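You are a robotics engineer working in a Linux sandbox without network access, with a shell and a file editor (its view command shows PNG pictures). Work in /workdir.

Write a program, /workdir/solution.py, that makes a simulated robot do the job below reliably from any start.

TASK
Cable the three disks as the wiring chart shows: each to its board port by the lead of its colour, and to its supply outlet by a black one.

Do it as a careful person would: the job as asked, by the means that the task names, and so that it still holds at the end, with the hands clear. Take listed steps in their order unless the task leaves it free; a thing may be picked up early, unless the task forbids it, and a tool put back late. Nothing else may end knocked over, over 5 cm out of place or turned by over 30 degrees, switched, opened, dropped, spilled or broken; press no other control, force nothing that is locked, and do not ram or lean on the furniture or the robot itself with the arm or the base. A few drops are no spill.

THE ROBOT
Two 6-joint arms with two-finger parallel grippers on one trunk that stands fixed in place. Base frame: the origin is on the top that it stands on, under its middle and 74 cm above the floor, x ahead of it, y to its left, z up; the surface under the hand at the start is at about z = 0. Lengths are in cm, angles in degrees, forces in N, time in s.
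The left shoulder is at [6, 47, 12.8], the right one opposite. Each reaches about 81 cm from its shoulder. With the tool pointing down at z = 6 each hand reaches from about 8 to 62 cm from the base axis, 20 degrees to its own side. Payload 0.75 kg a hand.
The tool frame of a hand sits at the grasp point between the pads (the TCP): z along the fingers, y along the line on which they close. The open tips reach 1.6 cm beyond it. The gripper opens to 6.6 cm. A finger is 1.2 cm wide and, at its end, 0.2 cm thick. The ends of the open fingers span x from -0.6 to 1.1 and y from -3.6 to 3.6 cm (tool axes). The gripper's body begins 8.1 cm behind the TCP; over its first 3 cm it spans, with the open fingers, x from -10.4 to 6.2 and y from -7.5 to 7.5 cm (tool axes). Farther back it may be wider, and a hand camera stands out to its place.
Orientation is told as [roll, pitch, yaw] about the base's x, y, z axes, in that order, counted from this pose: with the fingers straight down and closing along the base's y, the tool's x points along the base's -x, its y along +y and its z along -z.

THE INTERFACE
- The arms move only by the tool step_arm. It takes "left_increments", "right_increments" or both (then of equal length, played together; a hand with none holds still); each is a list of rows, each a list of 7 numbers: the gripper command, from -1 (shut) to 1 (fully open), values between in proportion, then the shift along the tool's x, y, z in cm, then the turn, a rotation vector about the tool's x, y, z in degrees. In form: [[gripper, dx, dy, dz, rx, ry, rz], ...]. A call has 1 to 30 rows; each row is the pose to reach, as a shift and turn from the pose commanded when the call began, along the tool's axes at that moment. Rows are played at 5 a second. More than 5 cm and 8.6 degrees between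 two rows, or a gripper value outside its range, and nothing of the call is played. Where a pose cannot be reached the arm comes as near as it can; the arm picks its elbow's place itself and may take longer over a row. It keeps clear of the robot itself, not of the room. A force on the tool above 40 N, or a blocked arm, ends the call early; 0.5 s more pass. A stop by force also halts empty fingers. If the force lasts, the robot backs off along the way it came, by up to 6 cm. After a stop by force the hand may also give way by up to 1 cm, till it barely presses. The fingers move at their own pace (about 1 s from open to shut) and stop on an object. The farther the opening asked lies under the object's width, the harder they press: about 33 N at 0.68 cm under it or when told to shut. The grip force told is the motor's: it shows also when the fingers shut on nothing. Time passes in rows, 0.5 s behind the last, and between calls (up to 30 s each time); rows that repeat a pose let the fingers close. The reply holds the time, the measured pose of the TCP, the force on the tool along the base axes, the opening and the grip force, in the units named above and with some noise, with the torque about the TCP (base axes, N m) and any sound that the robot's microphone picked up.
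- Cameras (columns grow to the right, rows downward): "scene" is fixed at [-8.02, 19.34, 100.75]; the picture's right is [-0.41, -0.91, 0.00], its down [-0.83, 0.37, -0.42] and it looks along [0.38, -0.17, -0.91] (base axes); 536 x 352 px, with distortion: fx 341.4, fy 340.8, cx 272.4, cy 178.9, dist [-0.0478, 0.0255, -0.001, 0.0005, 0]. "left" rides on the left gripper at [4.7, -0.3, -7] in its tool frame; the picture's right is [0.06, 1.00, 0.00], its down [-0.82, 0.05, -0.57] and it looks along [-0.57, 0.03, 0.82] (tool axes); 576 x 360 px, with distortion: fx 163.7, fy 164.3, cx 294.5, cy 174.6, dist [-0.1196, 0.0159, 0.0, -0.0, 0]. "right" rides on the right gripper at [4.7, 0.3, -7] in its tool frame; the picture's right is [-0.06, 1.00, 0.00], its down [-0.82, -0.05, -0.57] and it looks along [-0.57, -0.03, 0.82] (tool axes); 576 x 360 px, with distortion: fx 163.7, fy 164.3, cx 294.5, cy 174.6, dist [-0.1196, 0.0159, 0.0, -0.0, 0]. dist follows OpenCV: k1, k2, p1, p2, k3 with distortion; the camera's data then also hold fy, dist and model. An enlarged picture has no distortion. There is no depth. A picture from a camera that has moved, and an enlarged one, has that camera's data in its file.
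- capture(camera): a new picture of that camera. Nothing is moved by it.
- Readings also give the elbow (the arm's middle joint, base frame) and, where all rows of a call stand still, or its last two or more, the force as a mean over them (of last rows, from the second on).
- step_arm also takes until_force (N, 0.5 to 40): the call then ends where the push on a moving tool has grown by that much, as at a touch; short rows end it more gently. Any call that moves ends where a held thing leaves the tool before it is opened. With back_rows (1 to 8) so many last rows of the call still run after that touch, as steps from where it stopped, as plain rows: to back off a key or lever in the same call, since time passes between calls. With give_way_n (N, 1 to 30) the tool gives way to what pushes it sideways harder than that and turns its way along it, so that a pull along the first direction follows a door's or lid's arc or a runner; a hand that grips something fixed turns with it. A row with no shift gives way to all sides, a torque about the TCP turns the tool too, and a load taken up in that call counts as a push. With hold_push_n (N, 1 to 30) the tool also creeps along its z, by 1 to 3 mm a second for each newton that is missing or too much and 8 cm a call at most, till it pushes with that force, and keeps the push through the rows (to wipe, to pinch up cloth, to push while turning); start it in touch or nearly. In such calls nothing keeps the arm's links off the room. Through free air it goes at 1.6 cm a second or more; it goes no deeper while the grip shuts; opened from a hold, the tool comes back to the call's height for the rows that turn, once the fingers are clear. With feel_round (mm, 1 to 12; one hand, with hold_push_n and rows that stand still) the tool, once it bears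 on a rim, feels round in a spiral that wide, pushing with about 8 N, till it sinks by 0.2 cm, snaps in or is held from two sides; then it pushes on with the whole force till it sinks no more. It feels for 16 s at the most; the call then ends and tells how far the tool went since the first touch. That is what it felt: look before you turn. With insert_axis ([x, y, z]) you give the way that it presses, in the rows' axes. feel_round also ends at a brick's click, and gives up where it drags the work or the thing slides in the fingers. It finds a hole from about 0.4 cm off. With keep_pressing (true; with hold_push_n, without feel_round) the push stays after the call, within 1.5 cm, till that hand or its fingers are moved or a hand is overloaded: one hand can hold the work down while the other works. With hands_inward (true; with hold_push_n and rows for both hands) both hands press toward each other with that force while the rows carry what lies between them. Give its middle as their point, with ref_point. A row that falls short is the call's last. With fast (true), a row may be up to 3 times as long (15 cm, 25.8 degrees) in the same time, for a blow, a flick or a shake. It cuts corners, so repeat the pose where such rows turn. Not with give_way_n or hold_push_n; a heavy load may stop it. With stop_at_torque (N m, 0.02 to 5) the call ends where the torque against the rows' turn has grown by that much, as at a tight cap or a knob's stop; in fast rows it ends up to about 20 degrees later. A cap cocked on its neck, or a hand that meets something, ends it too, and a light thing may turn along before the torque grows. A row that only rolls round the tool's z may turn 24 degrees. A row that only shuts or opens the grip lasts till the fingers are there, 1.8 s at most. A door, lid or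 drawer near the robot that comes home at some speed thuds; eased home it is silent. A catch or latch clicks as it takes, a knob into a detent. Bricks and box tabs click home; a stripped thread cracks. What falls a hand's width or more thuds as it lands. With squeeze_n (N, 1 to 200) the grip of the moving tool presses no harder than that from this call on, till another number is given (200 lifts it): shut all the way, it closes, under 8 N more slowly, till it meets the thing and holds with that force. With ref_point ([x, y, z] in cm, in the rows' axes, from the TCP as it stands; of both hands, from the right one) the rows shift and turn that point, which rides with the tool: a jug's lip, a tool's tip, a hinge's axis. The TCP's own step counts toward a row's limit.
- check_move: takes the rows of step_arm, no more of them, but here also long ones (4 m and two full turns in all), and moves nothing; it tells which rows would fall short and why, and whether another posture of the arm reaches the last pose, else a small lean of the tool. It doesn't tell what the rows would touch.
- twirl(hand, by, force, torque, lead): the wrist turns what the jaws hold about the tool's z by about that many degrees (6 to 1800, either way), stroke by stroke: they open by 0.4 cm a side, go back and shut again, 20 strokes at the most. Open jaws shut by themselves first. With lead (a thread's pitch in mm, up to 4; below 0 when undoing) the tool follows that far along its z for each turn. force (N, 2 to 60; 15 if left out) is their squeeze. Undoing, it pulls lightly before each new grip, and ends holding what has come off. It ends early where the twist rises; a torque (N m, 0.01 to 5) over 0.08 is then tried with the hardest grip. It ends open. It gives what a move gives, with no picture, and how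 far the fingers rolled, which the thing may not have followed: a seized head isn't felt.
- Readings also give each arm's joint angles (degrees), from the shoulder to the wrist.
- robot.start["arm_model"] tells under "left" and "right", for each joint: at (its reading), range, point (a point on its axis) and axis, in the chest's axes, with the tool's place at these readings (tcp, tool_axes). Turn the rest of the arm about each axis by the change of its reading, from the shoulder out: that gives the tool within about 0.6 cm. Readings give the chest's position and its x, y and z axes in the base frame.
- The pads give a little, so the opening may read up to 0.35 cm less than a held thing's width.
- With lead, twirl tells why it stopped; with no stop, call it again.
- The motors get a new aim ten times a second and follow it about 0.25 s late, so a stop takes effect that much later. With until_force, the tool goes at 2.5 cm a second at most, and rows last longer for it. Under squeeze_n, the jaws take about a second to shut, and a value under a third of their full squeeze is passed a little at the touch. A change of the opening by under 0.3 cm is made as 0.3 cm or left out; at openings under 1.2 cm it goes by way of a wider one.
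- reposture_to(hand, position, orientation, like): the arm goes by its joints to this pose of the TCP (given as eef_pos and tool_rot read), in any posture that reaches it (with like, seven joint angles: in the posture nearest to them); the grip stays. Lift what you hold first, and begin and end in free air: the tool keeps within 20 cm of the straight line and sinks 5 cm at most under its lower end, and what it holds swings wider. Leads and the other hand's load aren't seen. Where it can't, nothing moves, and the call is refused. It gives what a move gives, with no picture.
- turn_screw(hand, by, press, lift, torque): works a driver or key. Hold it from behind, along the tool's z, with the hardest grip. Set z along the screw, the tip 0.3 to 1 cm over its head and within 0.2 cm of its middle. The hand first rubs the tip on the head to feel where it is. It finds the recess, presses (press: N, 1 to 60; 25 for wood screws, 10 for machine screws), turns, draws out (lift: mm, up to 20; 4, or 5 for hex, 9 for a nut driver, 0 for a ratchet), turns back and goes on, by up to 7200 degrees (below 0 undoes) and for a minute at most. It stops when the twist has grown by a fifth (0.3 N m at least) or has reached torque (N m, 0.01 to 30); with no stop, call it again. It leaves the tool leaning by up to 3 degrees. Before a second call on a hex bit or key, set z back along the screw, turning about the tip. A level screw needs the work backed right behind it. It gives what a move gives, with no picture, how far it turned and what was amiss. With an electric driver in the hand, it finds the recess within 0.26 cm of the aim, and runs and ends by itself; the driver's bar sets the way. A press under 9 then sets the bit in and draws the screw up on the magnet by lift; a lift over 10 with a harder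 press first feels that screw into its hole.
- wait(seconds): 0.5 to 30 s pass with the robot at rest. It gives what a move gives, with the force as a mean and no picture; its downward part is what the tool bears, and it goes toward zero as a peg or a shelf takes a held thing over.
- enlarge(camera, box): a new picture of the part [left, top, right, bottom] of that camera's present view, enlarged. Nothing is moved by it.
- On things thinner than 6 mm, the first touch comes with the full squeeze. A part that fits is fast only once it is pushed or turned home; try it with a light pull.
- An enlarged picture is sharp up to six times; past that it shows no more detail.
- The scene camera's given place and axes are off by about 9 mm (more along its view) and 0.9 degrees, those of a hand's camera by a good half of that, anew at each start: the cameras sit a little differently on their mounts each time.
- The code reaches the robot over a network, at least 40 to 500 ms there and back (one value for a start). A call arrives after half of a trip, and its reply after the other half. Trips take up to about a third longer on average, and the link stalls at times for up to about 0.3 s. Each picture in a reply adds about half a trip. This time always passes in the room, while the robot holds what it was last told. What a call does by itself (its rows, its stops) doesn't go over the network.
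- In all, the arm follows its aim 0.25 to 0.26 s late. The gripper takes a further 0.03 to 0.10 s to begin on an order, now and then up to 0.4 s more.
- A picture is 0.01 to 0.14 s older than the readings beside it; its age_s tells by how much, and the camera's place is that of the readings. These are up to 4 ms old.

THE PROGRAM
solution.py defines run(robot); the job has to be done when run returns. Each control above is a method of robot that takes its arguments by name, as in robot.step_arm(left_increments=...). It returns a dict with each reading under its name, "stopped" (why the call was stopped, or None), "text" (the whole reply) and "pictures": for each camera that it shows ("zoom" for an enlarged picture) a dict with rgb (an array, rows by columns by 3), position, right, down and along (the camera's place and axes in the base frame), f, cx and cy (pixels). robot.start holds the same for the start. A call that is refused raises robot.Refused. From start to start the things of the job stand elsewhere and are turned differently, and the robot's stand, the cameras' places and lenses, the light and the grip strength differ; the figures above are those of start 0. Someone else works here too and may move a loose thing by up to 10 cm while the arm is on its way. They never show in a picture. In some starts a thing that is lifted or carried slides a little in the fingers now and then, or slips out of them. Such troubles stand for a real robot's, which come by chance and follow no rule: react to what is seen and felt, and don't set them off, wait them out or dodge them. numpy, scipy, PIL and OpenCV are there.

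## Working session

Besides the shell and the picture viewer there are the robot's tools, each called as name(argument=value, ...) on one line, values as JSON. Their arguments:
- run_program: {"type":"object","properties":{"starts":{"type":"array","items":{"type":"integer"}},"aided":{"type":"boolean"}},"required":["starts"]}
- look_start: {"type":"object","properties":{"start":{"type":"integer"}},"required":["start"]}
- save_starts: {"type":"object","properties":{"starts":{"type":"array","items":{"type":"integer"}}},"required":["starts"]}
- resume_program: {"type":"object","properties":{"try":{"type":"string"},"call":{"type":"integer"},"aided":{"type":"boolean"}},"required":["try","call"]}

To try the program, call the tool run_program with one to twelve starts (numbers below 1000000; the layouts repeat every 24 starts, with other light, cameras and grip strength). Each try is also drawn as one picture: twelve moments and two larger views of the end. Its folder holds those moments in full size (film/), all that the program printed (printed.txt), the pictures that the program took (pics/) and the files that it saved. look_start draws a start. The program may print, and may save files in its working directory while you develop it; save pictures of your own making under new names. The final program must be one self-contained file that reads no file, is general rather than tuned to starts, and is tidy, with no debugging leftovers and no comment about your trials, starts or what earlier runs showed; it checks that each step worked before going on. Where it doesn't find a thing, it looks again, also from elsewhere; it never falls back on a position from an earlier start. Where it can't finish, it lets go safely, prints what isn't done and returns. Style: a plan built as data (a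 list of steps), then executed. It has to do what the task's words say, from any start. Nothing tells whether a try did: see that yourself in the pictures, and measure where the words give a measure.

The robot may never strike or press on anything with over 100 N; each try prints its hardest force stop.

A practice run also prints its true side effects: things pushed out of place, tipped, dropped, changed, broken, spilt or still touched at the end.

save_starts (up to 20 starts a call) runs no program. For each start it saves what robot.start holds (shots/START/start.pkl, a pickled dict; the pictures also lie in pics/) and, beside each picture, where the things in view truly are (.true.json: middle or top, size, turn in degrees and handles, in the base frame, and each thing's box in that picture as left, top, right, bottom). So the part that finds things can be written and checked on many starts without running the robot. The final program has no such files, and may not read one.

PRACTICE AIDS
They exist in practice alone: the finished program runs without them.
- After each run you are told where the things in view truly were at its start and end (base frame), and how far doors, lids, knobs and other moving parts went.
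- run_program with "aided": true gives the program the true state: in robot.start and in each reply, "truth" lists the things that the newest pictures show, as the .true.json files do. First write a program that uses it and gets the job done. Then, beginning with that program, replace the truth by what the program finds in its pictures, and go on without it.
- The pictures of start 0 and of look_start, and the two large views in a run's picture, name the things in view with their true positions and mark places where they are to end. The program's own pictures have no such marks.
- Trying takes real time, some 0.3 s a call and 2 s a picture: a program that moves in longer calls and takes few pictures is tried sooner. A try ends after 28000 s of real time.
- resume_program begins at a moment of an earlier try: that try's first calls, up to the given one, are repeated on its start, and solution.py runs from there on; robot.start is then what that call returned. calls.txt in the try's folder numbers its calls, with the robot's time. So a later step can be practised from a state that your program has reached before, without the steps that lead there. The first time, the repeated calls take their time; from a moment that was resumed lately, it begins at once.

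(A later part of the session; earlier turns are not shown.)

```bash
cd /workdir && wc -l src/*.py && cat build.sh && cat ed.py && cat xlib.py wd.py
```

```text
   172 src/10_geometry.py
   188 src/20_picture.py
    99 src/30_tray.py
   237 src/40_plug.py
    64 src/45_chart.py
   189 src/50_arm.py
   150 src/55_room.py
   160 src/60_body.py
   140 src/65_survey.py
   142 src/70_lead.py
   397 src/75_taking.py
   195 src/80_plugging.py
    94 src/90_plan.py
   129 src/95_job.py
  2356 total
#!/bin/sh
# build.sh [experiment.py]: concatenates the sources (and an experiment that overrides run) to solution.py
cd /workdir; cat src/[0-9][0-9]_*.py "$@" > solution.py; python3 -m py_compile solution.py
def sub(f,a,b):
    f='/workdir/src/'+f+'.py' if not f.endswith('.py') else f
    s=open(f).read(); assert s.count(a)>=1,(f,a); open(f,'w').write(s.replace(a,b))
def cut(f,a,b,new):
    f='/workdir/src/'+f+'.py' if not f.endswith('.py') else f
    s=open(f).read(); i=s.index(a); j=s.index(b,i+1) if b else len(s); open(f,'w').write(s[:i]+new+s[j:])


import pickle,time,os
np.set_printoptions(precision=2,suppress=True,linewidth=200)
LOG=[]; TAG=['']; NOW=[0.0]; BODY=[None]; T0=time.time()
U6=np.array([1,1,1,DEG,DEG,DEG])
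def clock(): return f't={NOW[0]:.0f} real={time.time()-T0:.0f} cpu={time.process_time():.0f}'
_call=Body.call
def call(self,control,**a):
    BODY[0]=self; r=_call(self,control,**a); NOW[0]=r.get('t',NOW[0]); self.last=r; CALLS[0]+=1
    for l in r['text'].split('\n'):
        if l.startswith('heard'): (note if l=='heard: snap' else print)(l,TAG[0])
    if NOW[0]>CAP: raise Enough
    return r
class Enough(BaseException): pass
CAP=2100
Body.call=call
_look=Body.look
def look(self,arm,*a,**k):
    p=_look(self,arm,*a,**k)
    LOG.append(dict(side=arm.side,reading=arm.reading,joints=arm.joints,width=arm.width,camera=p.camera,hand=arm.hand,t=NOW[0],
        data=dict(png=cv2.imencode('.png',np.asarray(p.rgb,np.uint8))[1],f=p.f,cx=p.centre[0],cy=p.centre[1]),covered=np.packbits(p.covered),tag=TAG[0],truth=self.last.get('truth')))
    p.e=LOG[-1]; return p
Body.look=look
LAY=[None]
def dump(body,name='log.pkl'):
    pickle.dump(dict(log=LOG,tray=body.room.tray,chart=body.room.chart,layout=LAY[0],arms={a.side:dict(offsets=a.offsets,bend=a.bend,mount=a.mount,given=a.given_mount) for a in body.arms}),open(name,'wb'))
NOTES=open('notes.txt','w'); _print=print; CALLS=[0]
def note(*a): _print(f'{NOW[0]:.0f}/{CALLS[0]}/{len(LOG)}',*[round(float(x),2) if isinstance(x,(float,np.floating)) else x for x in a],file=NOTES,flush=True)
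def print(*a): note('!!',*a); _print(f'{NOW[0]:.0f}',*[str(x).replace('the ','').replace(' socket of','')[:150] for x in a])
def snapshot(body,trouble=False):
    lens=body.robot.start['pictures']['scene']; p=apply(inverse(camera_pose(lens)),apply(body.room.tray,(-4,0,10))); u,v=p[:2]/p[2]*lens['f']+(lens['cx'],lens['cy'])
    u,v=np.clip(u,140,396),np.clip(v,92,260)
    r=body.robot.enlarge(camera='scene',box=[u-140,v-92,u+140,v+92]); CALLS[0]+=1
    cv2.imwrite(f'snap_{NOW[0]:04.0f}_{TAG[0]}.jpg',np.asarray(r['pictures']['zoom']['rgb'],np.uint8)[...,::-1])
    note('TRUTH',' '.join(t['name'][:3]+':'+','.join(f'{x:.0f}' if k<2 else f'{x:.1f}' for k,x in enumerate(apply(inverse(body.room.tray),t['centre']))) for t in r.get('truth') or [] if 'plug' in t['name']))
_refit=refit_plug
def refit_plug(picture,colour,kind,guess,spread,error):
    r=_refit(picture,colour,kind,guess,spread,error); picture.e.update(kind=kind.name,sunk=len(kind.outlines)==1,guess=guess,place=r[0],share=r[1],colour=colour); return r
_scan=scan_table
def scan_table(body,*a):
    TAG[0]='scan'; _scan(body,*a)
    note('SCAN',clock(),[(p.colour[:3]+p.kind.name[0],round(p.score,2),*middle_of(p.place)[:2].round().tolist()) for p in body.plugs])
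    if LAY[0] is None:
        LAY[0]=(body.room.tray,body.room.chart,[]); note('TRAY',body.room.tray[:3,3],yaw_of(body.room.tray)/DEG)
    LAY[0][2].extend((p.score,p.colour,p.kind.name,p.place) for p in body.plugs)
_run=run
def run(robot):
    watchdog(4900)
    try: _run(robot)
    except (Enough,KeyboardInterrupt): print('ENOUGH')
    finally: print('END',clock(),dict(BODY[0].heard)); dump(BODY[0])


import threading,os,_thread,sys
def watchdog(limit):
    def bark():
        threading.Event().wait(limit); sys.stdout.write('WATCHDOG\n'); sys.stdout.flush(); _thread.interrupt_main()
        threading.Event().wait(60); os._exit(1)
    threading.Thread(target=bark,daemon=True).start()
```

```bash
cd /workdir && cat src/80_plugging.py
```

```text
# ---------------------------------------------------------------- plugging in

FORCES = (4, 13, 21, 28, 34, 40)  # newtons
SPOTS = ((0, 0), (-0.1, 0), (0.1, 0), (-0.2, 0), (0.2, 0), (0, 0.08), (0, -0.08), (-0.12, 0.06), (-0.12, -0.06))
PLAY = np.array([0.35, 0.7, 0.4, 0.5, 0.6, 0.4]) * DEG  # a joint that has turned so far has taken up its friction
RIM = 0.56  # a plug on a socket's rim stands out by about this much


def way_in(room, arm, end, place):
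    """Joint angles from above a socket down to where a plug at this place in the hand is home, or None."""
    hand = room.tray @ end.socket @ inverse(place)
    paths = (straight_to(arm, hand, raised(hand, height)) for height in (13, 9, 5.7))
    path = next((path for path in paths if path is not None), None)
    return path if path is not None and room.clearance({arm: path[-1]}, opening=3.0)[0] > 0.1 else None


def well_held(end):
    """Whether a plug sits in the fingers so that it can be pushed home."""
    tip = apply(inverse(end.place), (0, 0, TIP))
    return abs(tip[0]) < 0.75 and -LENGTH < tip[2] < -NOSE - 0.5 and 30 * DEG < end.slant < 72 * DEG


def waiting_postures(room, lead, end, arm, path):
    """Joint angles, best first, in which a hand keeps its end of a lead to the side while the other
    arm goes along path, so that the cable hangs short and ahead of that arm's hand."""
    waiter, anchor, found = end.arm, lead.other(end).anchor({arm: path[-1]})[0], []
    for x, y, z, turn, pitch in itertools.product((4, 1, -2), (12, 15, 18), (4, 8, 12, 15), (0, 35, 70),
                                                  (85, 60) if end.state == "pinched" else (50, 70)):
        point = anchor + room.tray[:3, :3] @ (x, -waiter.chain.sign * y, z)
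        R = pointing(waiter.chain.sign * (90 - turn) * DEG, pitch * DEG)
        for angles in waiter.postures(pose(point - R @ apply(end.place, (0, 0, -LENGTH - STUB)), R))[:1]:
            paths = {arm: path[[0, -1]], waiter: np.array([angles] * 2)}
            margin = min(room.apart(paths).min() - 2.5, room.clearance({waiter: angles})[0] - 2, lead.slack(paths).min())
            if margin > -1:
                merit = 3 * min(margin, 0.7) + min(room.clearance({waiter: angles}, True)[0], 1) / 1.5 + ease(angles)
                merit += min(x, 1) / 3 + math.hypot(y, z - 6) / 4
                found.append((merit - np.abs(angles - waiter.aim).sum() / 3, angles))
    return room.best_first(found)


def sight_socket(body, arm, end, plug, error=0.3):
    """The pose that a plug would have when home, as the hand's camera tells it."""
    tray = body.room.tray
    picture = body.look(arm, apply(tray @ end.socket, cube((-3, 0, 0), (3, 9, 4))))
    picture.cover(around(plug, (0.6, end.kind.width / 2 + 0.1, 1.6)))
    seen, share = fit_shape(TRAY, [(picture, picture.camera)], tray, np.array([error] * 3 + [0.6 * DEG] * 3), TRAY_REACHES)
    if share < 0.55:
        seen, share = max((seen, share), refit_tray(picture, tray, 0.5, DEG), key=lambda fit: fit[1])
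    picture.e.update(tray=seen)
    note("socket", share, difference(tray @ end.socket, seen @ end.socket) / U6)
    if share < 0.35:
        raise Trouble(f"{end.name} can't be seen")
    return seen @ end.socket


def line_up(body, arm, end):
    """Look at a plug just over its socket, and at that. Returns the pose that it will have when home."""
    body.nudge(arm, raised(body.room.tray @ end.socket, RIM + 1.3) @ inverse(end.place))
    check_hold(body, end)
    if not well_held(end):
        raise Trouble("the plug has slid in the fingers")
    return sight_socket(body, arm, end, end.plug)


def set_down(body, arm, end, socket):
    """Lower a plug's nose onto a socket.

    The joints come from the same side each time, so the hand misses alike, which is made up for."""
    def angles_for(plug):
        return reach(arm, inverse(arm.miss) @ plug @ inverse(end.place))

    over = raised(socket, RIM + 0.55)
    side = np.where(angles_for(over) - angles_for(socket) > -0.02 * DEG, PLAY, -PLAY)
    for _ in range(4):
        high, hand = angles_for(over), arm.hand_at(arm.aim)
        start = reach(arm, raised(hand, max(arm.hand_at(high)[2, 3] - hand[2, 3], 0)))
        body.play({arm: [start] + [high + side * k for k in (1, 1, 0.6, 0.25, 0)]}, hold=1)
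        arm.miss = arm.hand @ inverse(arm.hand_at(arm.aim))
        note("err", difference(over, end.plug) / U6)
        if np.linalg.norm(difference(over, end.plug)[:2]) < 0.04:
            break
    body.play({arm: np.linspace(arm.aim, angles_for(raised(socket, RIM - 0.25)), 4)[1:]})


def press(body, arm, end, force):
    """Push a plug down with a force, the hand keeping its place."""
    body.play({arm: [arm.aim]}, 3, arm.strain_for(end.place[:3, 3], -UP * force))


def push(body, arm, end, socket):
    """Push a plug harder and harder. Tells whether it has snapped home."""
    snaps = body.heard["snap"]
    set_down(body, arm, end, socket)
    for force in FORCES:
        stopped = not attempt(press, body, arm, end, force)
        note("push", force, difference(socket, end.plug) / U6, arm.force)
        if stopped or body.heard["snap"] > snaps:
            break
    return body.heard["snap"] > snaps


def draw_out(body, arm, end, socket):
    """Pull a plug up, harder and harder, till it is clear of its socket."""
    out = -difference(socket, end.plug)[2]
    body.glide(arm, raised(arm.hand_at(arm.aim), max(RIM + 0.6 - out, 0.5)), speed=0.6)
    for force in (8, 16, 24, 31):
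        note("pull", force, difference(socket, end.plug) / U6, arm.force)
        if -difference(socket, end.plug)[2] > RIM + 0.15:
            return
        press(body, arm, end, -force)
    if -difference(socket, end.plug)[2] < RIM + 0.15:
        raise Trouble(f"the plug doesn't come out of {end.name}")


def standing_out(body, arm, end, socket):
    """By how much a plug stands out of its socket, as the hand's camera sees it. Where that can't be
    measured, the less it shows there the more it is taken to stand out."""
    picture, kind = body.look(arm, around(socket, (0.6, 3.2, 3.2))), end.kind.sunk()
    place, share = refit_plug(picture, end.colour, kind, end.plug, HELD_SPREAD, 0.6)
    picture.cover(around(place, (0.6, kind.width / 2 + 0.1, 1.5)))
    tray, seen = fit_shape(TRAY, [(picture, picture.camera)], socket @ inverse(end.socket),
                           np.array([0.3] * 3 + [0.3 * DEG] * 3), (14, *TRAY_REACHES))
    eye, shoulder = apply(inverse(tray @ end.socket), [picture.camera[:3, 3], apply(place, (kind.thickness / 2, 0, -NOSE))])
    shoulder += (eye - shoulder) * (kind.thickness / 2 - shoulder[0]) / (eye - shoulder)[0]
    picture.e.update(tray=tray, socket=end.socket, given=socket)
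    note("stands out", share, seen, shoulder + (0, 0, NOSE), difference(end.plug, place) / U6, difference(socket, tray @ end.socket)[:3])
    return -shoulder[2] - NOSE if share > 0.5 and abs(shoulder[1]) < 0.2 else 0.9 - 0.8 * share


def insert(body, arm, end):
    """Try spot after spot on a socket till the plug snaps home. Returns its pose then."""
    for spot in SPOTS:
        socket = line_up(body, arm, end)
        note("spot", spot)
        if push(body, arm, end, socket @ pose((*spot, 0))):
            attempt(press, body, arm, end, 1)
            return socket
        draw_out(body, arm, end, socket)
    raise Trouble(f"the plug doesn't go into {end.name}")


def plug_in(body, lead, end, arm):
    """Put a plug into its socket and let go; the other hand follows if it has the other end."""
    room, other = body.room, lead.other(end)
    path = way_in(room, arm, end, end.place)
    if path is None:
        end.state = "lifted"
        raise Trouble(f"the {arm.side} arm can't reach {end.name}")
    if other.arm:
        for each in lead.ends:
            if each.state == "held" and each.plug[2, 2] > 0.3:
                turn_over(body, lead, each, each.arm)
        path = way_in(room, arm, end, end.place)
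        body.travel(*({arm: path[0], other.arm: angles} for angles in waiting_postures(room, lead, other, arm, path)[:5]))
    else:
        body.travel({arm: path[0]})
    note("above", [(each.state, apply(inverse(room.tray), each.anchor({})[0])) for each in lead.ends])
    if follow_tray(body, arm) > 2:
        raise Trouble("the tray has been moved")
    end.become("seated", None, insert(body, arm, end))
    room.wiring += lead.arch() * lead.fitted
    withdraw(body, arm, end.kind.width + 0.6, *((4, 11) if end is lead.ends[0] else (8, 3)))
    rest(body, arm)


def unplug(body, lead, end, arm):
    """Pull a plug out of its socket again and lift it, so that the other end hangs from it.

    The hand comes down from above, so that the cable doesn't get to lie on it."""
    room = body.room
    rest(body, body.other(arm))
    arm.opening = end.kind.width + 1.0
    path = way_in(room, arm, end, inverse(backed(GRIP, 3)))
    if path is None:
        raise Trouble(f"the {arm.side} arm can't reach {end.name}")
    body.travel({arm: path[0]})
    if follow_tray(body, arm) > 2:
        raise Trouble("the tray has been moved")
    body.nudge(arm, backed(room.tray @ end.socket @ GRIP, 3))
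    place = sight_socket(body, arm, end, end.place)
    for distance in (1.5, 0.5, 0):
        body.nudge(arm, backed(place @ GRIP, distance), speed=0.6)
    body.grip(arm, 0)
    check_grip(arm, end.kind, "held")
    end.become("held", arm, inverse(arm.hand) @ place)
    if not attempt(draw_out, body, arm, end, place) and body.heard["snap"] - body.heard["pop"] > len(body.seated()):
        end.become("seated", None, place)
        raise Trouble(f"the plug is still in {end.name}")
    lead.other(end).become("hanging")
    hand, back = raised(arm.hand_at(arm.aim), 8), -room.tray[:3, 0]
    carry(body, arm, ([hand, shifted(hand, UP * (height - hand[2, 3]) + back * shift)]
                      for height, shift in itertools.product((48, 40, 32, 24), (6, 12, 18))))
    check_hold(body, end)
```

```bash
cd /workdir && cat src/75_taking.py
```

```text
# ---------------------------------------------------------------- taking hold of a lead

SLANT = 50 * DEG  # between the fingers and a plug that they hold
HELD_SPREAD = (0.3, 0.2, 0.3, 3 * DEG, 4 * DEG, 2 * DEG)
CLOSE_SPREAD = (0.5, 0.5, 0.5, 5 * DEG, 3 * DEG, 4 * DEG)
HANDED_SPREAD = (0.25, 0.25, 0.25, 2 * DEG, 3 * DEG, 2 * DEG)
HALF_TURN = pose(rotation=rot_z(math.pi))
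# Shifts of a lifted plug along the tray's depth, away from the tray's middle, and upward.
SWINGS = ((12, 0, 0), (-12, 0, 0), (12, 0, 0), (-12, 0, 0), (0, 0, 1), (0, 17, 2), (11, 17, 2), (-11, 17, 2), (0, 15, 2), (0, 12, 7))
PADS = np.array([0, 0, -2.1])  # where the pads bear on a plug that they hold


def gripping(slant=SLANT, depth=0.25, turned=False, back=1.95):
    """The hand's pose in the frame of a plug, with the pads on its narrow sides."""
    R = rot_y(-slant) @ rot_z(math.pi * turned)
    return pose(np.array([-depth, 0, -back]) - R[:, 2] * TIP, R)


GRIP = gripping()


def squared(place):
    """The pose in the hand of a plug at this place, once the pads have centred it."""
    return pose(apply(place, PADS) * (1, 0, 1), axes(place[:3, 2] * (1, 0, 1), (0, place[1, 1], 0))) @ pose(-PADS)


def upright(middle, azimuth):
    """The pose of a plug with its nose down, for a hand that points toward the azimuth."""
    return pose(middle, pointing(azimuth, 0)) @ inverse(MIDDLE)


def backed(hand, distance):
    return hand @ pose((0, 0, -distance))


def raised(T, height):
    return shifted(T, UP * height)


def around(place, half):
    return apply(place @ MIDDLE, cube((0, 0, 0), half))


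def reach(arm, hand):
    """The joint angles for a pose of the hand that is close by."""
    path = arm.track([hand], slack=0)
    if path is None:
        raise Trouble(f"the {arm.side} arm can't reach")
    return path[-1]


def straight_to(arm, hand, start):
    """Joint angles along a straight line from the pose start to the pose hand, or None."""
    paths = (arm.track([start], angles) for angles in arm.postures(hand))
    return next((path[::-1] for path in paths if path is not None), None)


def approach(arm, hand):
    """Joint angles along which the fingers come straight on to a pose, from as far back as they can; or None."""
    paths = (straight_to(arm, hand, backed(hand, distance)) for distance in (7, 4.5))
    return next((path for path in paths if path is not None), None)


def ease(angles):
    """0 for postures well away from a straight elbow and a straight wrist, below 0 near them."""
    angles = np.atleast_2d(angles) / DEG
    return min(angles[:, 2].min() - 45, 0) / 8 + min(np.abs(angles[:, 4]).min() - 20, 0) / 10


def check_grip(arm, kind, state):
    """Feel that the fingers have shut on a plug's narrow sides."""
    if not (kind.nose_width if state == "pinched" else kind.width) - 0.33 < arm.width < kind.width + 0.1:
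        raise Trouble(f"the {arm.side} hand has no good hold of the plug")


def check_hold(body, end):
    """See that the plug is in the fingers, and where. It may have slid or swivelled between the pads."""
    arm = end.arm
    check_grip(arm, end.kind, end.state)
    picture = body.look(arm, around(end.plug, (0.6, 2.2, 2.3)))
    place, share = refit_plug(picture, end.colour, end.kind, end.plug, HELD_SPREAD, 0.9)
    pivot = arm.hand @ pose((0, 0, TIP - 0.3))
    for angle in (25, -25, 50, -50, 75, -75) * (share < 0.7):
        guess = pivot @ pose(rotation=rot_y(angle * DEG)) @ inverse(pivot) @ end.plug
        swivelled, better = refit_plug(picture, end.colour, end.kind, guess, HELD_SPREAD, 0.5)
        if better - 0.15 > share:
            place, share = swivelled, better - 0.15
    note("hold", arm.width, share, difference(end.plug, place) / U6, apply(inverse(place) @ arm.hand, (0, 0, TIP)))
    if share < 0.4:
        raise Trouble(f"the plug isn't where the {arm.side} hand should have it")
    end.become(end.state, arm, inverse(arm.hand) @ place)


def at_rest(body, arm, end, place, error, spread=CLOSE_SPREAD):
    """The pose of a plug within error of place, once two sightings agree; else the mean of several."""
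    seen = [place]
    for _ in range(6):
        picture = body.look(arm, around(seen[-1], (0.6, 1.8 + error, 1.8 + error)))
        place, share = refit_plug(picture, end.colour, end.kind, seen[-1], spread, error)
        note("close in", share, difference(seen[-1], place) / U6)
        if share < 0.4:
            raise Trouble("the plug isn't where it was")
        if np.linalg.norm(middle_of(place) - middle_of(seen[-1])) < 0.25:
            return place
        seen.append(place)
        error = max(error, 1.2)
        body.wait(0.7)
    return shifted(place, np.mean([middle_of(T) for T in seen[1:]], 0) - middle_of(place))


def on_table(body, arm, end, place, error):
    """The pose of a plug that lies within error of place, no lower than the table allows."""
    place = at_rest(body, arm, end, place, error, LYING_SPREAD)
    lowest = end.kind.thickness / 2 - 0.1 + 0.05 * (body.room.doubt % 4)
    return raised(place, max(lowest - middle_of(place)[2], 0))


def in_other_hand(body, arm, end, place, error):
    """The pose of a plug that the other hand holds out; where it doesn't show clearly, as that hand has seen it."""
    picture = body.look(arm, around(place, (0.6, 1.8 + error, 1.8 + error)))
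    seen, share = refit_plug(picture, end.colour, end.kind, place, HANDED_SPREAD, 0.6)
    note("close in", share, difference(place, seen) / U6)
    return seen if share > 0.5 and np.linalg.norm(middle_of(seen) - middle_of(end.plug)) < 0.9 else place


def close_in(body, arm, end, place, grip, locate):
    """Bring the open fingers to a plug, which locate finds again on the way, and shut them. Returns its pose."""
    path = approach(arm, place @ grip)
    if path is None:
        raise Trouble(f"the {arm.side} arm can't reach the plug")
    body.travel({arm: path[0]})
    for distance, error in ((2.0, 1.5), (0.5, 0.9)):
        place = locate(body, arm, end, place, error)
        body.nudge(arm, backed(place @ grip, distance))
    body.nudge(arm, place @ grip, speed=0.4)
    note("at grasp", difference(place @ grip, arm.hand) / U6, arm.force)
    body.grip(arm, 0)
    return place


def withdraw(body, arm, opening, back=6, up=3):
    """Open the fingers and draw the hand back and then up, as far as that goes."""
    body.grip(arm, opening)
    arm.load, hand = np.zeros(3), arm.hand_at(arm.aim)
    ways = [[backed(hand, far * back), raised(backed(hand, far * back), high * up)]
            for far in (1, 0.7, 0.4, 0.2) for high in (1, 0.6, 0.3, 0)]
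    body.glide(arm, *next((way for way in ways if arm.track(way, slack=0.3) is not None), ways[0]), speed=2.0)


def carry(body, arm, choices):
    """Move a hand on straight lines through the first of these lists of poses that is in reach and free."""
    for hands in choices:
        path = arm.track(hands, slack=0.5)
        if path is not None and len(path) > 3:
            clear = body.room.clearance({arm: path}, True)[3:]
            if (clear > min(clear[0] - 0.3, 1.5)).all():
                body.glide(arm, *hands)
                return True
    return False


def lift(body, end):
    """Raise a plug till the other end just leaves the table, and swing it there, so that a lead
    that lies across this one slides off. Then raise it some more."""
    arm, tray = end.arm, body.room.tray
    plug = arm.hand_at(arm.aim) @ end.place
    inward = unit((arm.chain.shoulder - plug[:3, 3]) * (1, 1, 0))
    rises = ([raised(plug, 4), pose(plug[:3, 3] + part * (inward * shift + UP * (CABLE + 1.6 + 4.5 * math.sin(tilt * DEG))),
                                   plug[:3, :3] @ rot_y(part * tilt * DEG))]
             for part, shift, tilt in itertools.product((1, 0.75, 0.5, 0.3, 0.16), (0, 8, -8, 16), (50, 25, 0)))
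    if not carry(body, arm, ([T @ inverse(end.place) for T in rise] for rise in rises)):
        raise Trouble(f"the {arm.side} arm can't lift the lead")
    top, side = arm.hand_at(arm.aim), np.sign(apply(inverse(tray), plug[:3, 3])[1])
    for x, y, z in SWINGS:
        carry(body, arm, ([shifted(top, tray[:3, :3] @ (part * x, part * side * y, z))] for part in (1, 0.7, 0.4, 0)))


def pick(body, lead, end, arm, plug, grip, state):
    """Pick a plug off the table, and lift it till the other one hangs."""
    rest(body, body.other(arm))
    arm.opening = end.kind.width + 1.4
    place = close_in(body, arm, end, plug.place, grip, on_table)
    end.become(state, arm, squared(inverse(arm.hand) @ place))
    lead.other(end).become("hanging")
    check_hold(body, end)
    lift(body, end)


def drag(body, lead, end, arm, hand, shift):
    """Draw a lead by its cable to where there is more room."""
    rest(body, body.other(arm))
    arm.opening = 2.6
    close_in(body, arm, end, hand, np.eye(4), lambda *_: hand)
    body.glide(arm, raised(hand, 3), raised(shifted(hand, shift), 3), raised(shifted(hand, shift), 1), speed=1.5)
    withdraw(body, arm, 2.6)


def dangling(body, end):
    """Joint angles, best first, in which a hand points down over the table, high enough for its lead to hang."""
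    room, arm, found = body.room, end.arm, []
    for x, y, turn in itertools.product((-17, -21, -25), (6, 12, 18, 24), (0, -30, 30)):
        point = np.array([apply(room.tray, (x, 0, 0))[0], -arm.chain.sign * y, CABLE + 8])
        for angles in arm.postures(pose(point, pointing(turn * DEG - outward(arm), 8 * DEG)))[:1]:
            margin = min(room.distances(point * (1, 1, 0.2), True) - 6, point[0] - TABLE_EDGE - 10, 2)
            found.append((margin + ease(angles) - np.abs(angles - arm.aim).sum() / 2, angles))
    return room.best_first(found)[:5]


def holding_up(end, point, azimuth):
    """Joint angles in which a hand holds its plug nose up, so that the other one hangs at a point and faces the azimuth."""
    for tilt in np.array([30, 5, -20, 50, -45]) * DEG:
        top = pose(point + UP * (CABLE + 1.1 + 4.5 * math.cos(tilt)) - heading(azimuth) * 8.8 * math.sin(tilt),
                   pointing(azimuth, tilt - math.pi))
        for way in (top, top @ HALF_TURN):
            for angles in end.arm.postures(way @ inverse(end.place)):
                if end.unwound({end.arm: angles[None]}, point)[0] > 0:
                    return angles
    return None


def meeting_places(body, end):
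    """Joint angles, best first, in which a hand lets the other end of its lead hang before the other
    hand, each with the pose that this plug should then have."""
    room, holder, taker, found = body.room, end.arm, body.other(end.arm), []
    for x, y, z, turn in itertools.product((-17, -21, -25), (0, 6, 12, 18, -8), (11, 17), (0, -20, 20, -40, 40)):
        point = np.array([apply(room.tray, (x, 0, 0))[0], holder.chain.sign * y, z])
        azimuth = outward(holder) + turn * DEG
        holds = holding_up(end, point, azimuth)
        takes = [taker.postures(upright(point, azimuth + k * DEG) @ GRIP) for k in (-25, 0, 25)]
        if holds is not None and all(takes):
            takes = np.array([postures[0] for postures in takes])
            margin = min(room.clearance({taker: takes}, True).min(), room.distances(point) - 4,
                         room.apart({holder: holds, taker: takes}).min() - 3)
            backdrop = room.backdrop(point + UP - heading(azimuth) * 0.6, point) if end.colour == "black" else 9
            merit = ease(takes) + ease(holds) + min(margin, 4) + min(backdrop, 9) / 3
            found.append((merit - abs(turn) / 40 - abs(y - 6) / 30 - z / 15, (holds, upright(point, azimuth))))
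    return room.best_first(found)


def dangle(body, lead, end, choices):
    """Take the hand with this end to one of choices, pairs of its joint angles and of the pose that the other end gets."""
    reached = body.travel(*({end.arm: angles} for angles, _ in choices[:5]))[end.arm]
    lead.other(end).become("hanging", None, next(place for angles, place in choices if angles is reached))
    note("meeting", middle_of(lead.other(end).place), yaw_of(lead.other(end).place) / DEG, reached / DEG)
    body.wait(2)


def hang(body, lead, end):
    """Hold one end up so that the other hangs still before the other hand."""
    rest(body, body.other(end.arm))
    if end.plug[2, 2] < -0.5:
        body.travel(*({end.arm: angles} for angles in dangling(body, end)))
    dangle(body, lead, end, meeting_places(body, end))


def find_hanging(body, end, arm):
    """Find a plug that hangs, from views with plain table behind it."""
    room, middle, azimuth = body.room, middle_of(end.place), yaw_of(end.place) + math.pi
    views, pictures, best = [], [], (0.0, None)
    for turn, pitch in itertools.product(range(-80, 81, 20), (0, 12, 25, 38, 50)):
        hand = arm.watching(middle, azimuth + turn * DEG, pitch * DEG, 23)
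        angles, eye = body.free_posture(arm, [hand], 0.0), (hand @ arm.mount)[:3, 3]
        if angles is not None:
            backdrop = room.backdrop(eye, middle) if end.colour == "black" else 9
            views.append((min(backdrop, 9) - abs(turn) / 20 - abs(pitch - 36) / 15, (angles, unit(eye - middle))))
    for angles, direction in room.best_first(views):
        if len(pictures) == 6 or best[0] > 0.4:
            break
        if all(direction @ unit(picture.camera[:3, 3] - middle) < math.cos(24 * DEG) for picture in pictures):
            half = 5 if len(pictures) < 3 else 8
            body.travel({arm: angles})
            pictures.append(body.look(arm, cube(middle, half)))
            space = grid(middle, [1.6 * half] * 3, half / 15)
            space = space[(space[:, 2] > 3) & (apply(inverse(room.tray), space)[:, 0] < -5)]
            for earlier in pictures[-3:-1]:
                found = hanging_plug([earlier, pictures[-1]], end.colour, end.kind, end.place, space)
                note("hanging", found[0], middle_of(found[1]) - middle, found[1][:3, 2], wrap(yaw_of(found[1]) - azimuth, math.pi) / DEG)
                best = max(best, found, key=lambda fit: fit[0])
            pictures[-1].e.update(hung=best[1], guess=end.place, colour=end.colour, hkind=end.kind.name)
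    if best[0] < 0.27:
        raise Trouble("the hanging plug is nowhere to be seen")
    return max(best[1], best[1] @ HALF_TURN, key=lambda place: access(body, arm, place) + place[:3, 0] @ end.place[:3, 0])


def access(body, arm, place):
    """How well a hand gets at a plug that hangs: above 0 where it does."""
    path = approach(arm, place @ GRIP)
    return -9 if path is None else min(body.room.clearance({arm: path}).min() - 1.5, ease(path) + 1.6)


def find_in_reach(body, lead, end, arm):
    """Hang a plug before a hand and find it; if it faces an awkward way, turn it."""
    upper = lead.other(end)
    hang(body, lead, upper)
    for _ in range(3):
        place, found = find_hanging(body, end, arm), []
        if access(body, arm, place) > 0:
            return place
        rest(body, arm)
        for turn, point in itertools.product(range(-75, 76, 15), grid(middle_of(end.place) + UP, (0, 5, 3), 5)):
            about = pose(point, rot_z(turn * DEG)) @ pose(-middle_of(place))
            for angles in upper.arm.postures(about @ upper.arm.hand_at(upper.arm.aim))[:1]:
                merit = 3 * access(body, arm, about @ place) + ease(angles) - np.abs(angles - upper.arm.aim).sum() / 3
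                found.append((merit, (angles, about @ place)))
        dangle(body, lead, upper, body.room.best_first(found))
    raise Trouble(f"the {arm.side} arm can't get at the hanging plug")


def turn_over(body, lead, end, arm):
    """Turn a plug from nose up to nose down, pointing at the other hand so that no cable winds round the fingers."""
    target, found = lead.other(end).anchor({})[0], []
    for pitch, turn, distance in itertools.product((50, 65, 35), (0, -20, 20, -40, 40), (12, 10)):
        hand = backed(pose(target, pointing(turn * DEG - outward(arm), pitch * DEG)), distance)
        for before in arm.postures(hand @ HALF_TURN)[:1]:
            for after in arm.postures(hand, before):
                margin = body.room.margins({arm: np.linspace(before, after, 9)}).min()
                found.append((min(margin, 1) - abs(turn) / 60 - np.abs(after).sum() / 9, (before, after)))
    if not found:
        raise Trouble(f"the {arm.side} arm can't turn its plug over")
    for angles in body.room.best_first(found)[0]:
        body.travel({arm: angles})


def take(body, lead, end, arm):
    """Take a plug that hangs from the other hand by the whole lead."""
    place = find_in_reach(body, lead, end, arm)
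    arm.opening = end.kind.width + 2.6
    place = close_in(body, arm, end, place, GRIP, at_rest)
    end.become("held", arm, squared(inverse(arm.hand) @ place))
    check_hold(body, end)


def handing_postures(body, lead, end, arm, grip):
    """Joint angles, best first, in which a hand offers its plug to the other one."""
    room, giver, other, found = body.room, end.arm, lead.other(end), []
    if other.state == "seated":
        places = itertools.product((-2, -6, -10), other.socket[1, 3] + np.arange(-12, 13, 6), (17, 22, 27))
    else:
        places = itertools.product((-17, -22), np.arange(-12, 13, 6) - room.tray[1, 3], (34, 39))
    for place, turn, tilt in itertools.product(places, range(-75, 76, 25), (-15, 10, 35, 60, 85)):
        azimuth = turn * DEG + outward(giver if end.state == "pinched" else arm)
        plug = pose(apply(room.tray, place), lying(azimuth) @ rot_y(tilt * DEG))
        gives, takes = giver.postures(plug @ inverse(end.place)), arm.postures(plug @ grip)
        if gives and takes and all(each.track([backed(each.hand_at(angles), 6)], angles) is not None
                                   for each, angles in ((giver, gives[0]), (arm, takes[0]))):
            goals = {giver: gives[0], arm: takes[0]}
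            margin = min(room.clearance(goals)[0] - 2.5, room.clearance(goals, True)[0], lead.slack({giver: gives[0][None]})[0])
            backdrop = room.backdrop((plug @ grip @ arm.mount)[:3, 3], middle_of(plug))
            merit = ease(gives[0]) + ease(takes[0]) + 2 * min(margin, 2) + min(backdrop, 6) / 3
            found.append((merit - np.abs(gives[0] - giver.aim).sum() / 6, gives[0]))
    return room.best_first(found)


def second_grip(end, state):
    """The grip with which a hand takes a plug next to the fingers that have it."""
    backs = -apply(inverse(end.place), [(-0.55, 0, TIP), (0.55, 0, TIP)])[:, 2]
    if state == "pinched":
        return gripping(165 * DEG, 0.0, True, np.clip(backs.min() - 0.38, 0.5, 1.5))
    return gripping(back=np.clip(backs.max() + 0.7, 1.95, 2.5))


def hand_over(body, lead, end, arm, state):
    """Take a plug out of the other hand's fingers, which then let go."""
    giver = end.arm
    rest(body, arm)
    attempt(check_hold, body, end)
    if (end.place @ second_grip(end, state))[2, 2] > math.cos(102 * DEG):
        end.place = end.place @ HALF_TURN
    body.travel(*({giver: angles} for angles in handing_postures(body, lead, end, arm, second_grip(end, state))[:5]))
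    check_hold(body, end)
    note("handing", middle_of(end.plug), end.plug[:3, 2], giver.aim / DEG)
    if (end.place @ second_grip(end, state))[2, 2] > 0:
        raise Trouble("the plug has swivelled in the fingers")
    arm.opening = end.kind.width + 1.6
    place = close_in(body, arm, end, end.plug, second_grip(end, state), in_other_hand)
    note("against giver", difference(end.plug, place) / U6, arm.width)
    check_grip(arm, end.kind, state)
    end.become(state, arm, squared(inverse(arm.hand) @ place))
    withdraw(body, giver, end.kind.width + 1.6)
    check_hold(body, end)
    rest(body, giver)


def let_go(body, lead, end, arm):
    """Let go of one end, so that it hangs from the other hand or from the other end's socket."""
    keeper, room, found = lead.other(end), body.room, []
    if keeper.arm:
        for (angles, place), height in itertools.product(meeting_places(body, keeper)[:12], (6, 10, 14)):
            for posture in arm.postures(raised(place, height) @ GRIP)[:1]:
                margin = room.margins({keeper.arm: angles[None], arm: posture[None]}).min()
                found.append((min(margin, 1) - height / 10 + ease(posture) + ease(angles), {keeper.arm: angles, arm: posture}))
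        body.travel(*room.best_first(found)[:4])
    end.become("hanging" if keeper.arm else "loose")
    withdraw(body, arm, OPEN if keeper.arm else end.kind.width + 1.5)
    rest(body, arm)
```

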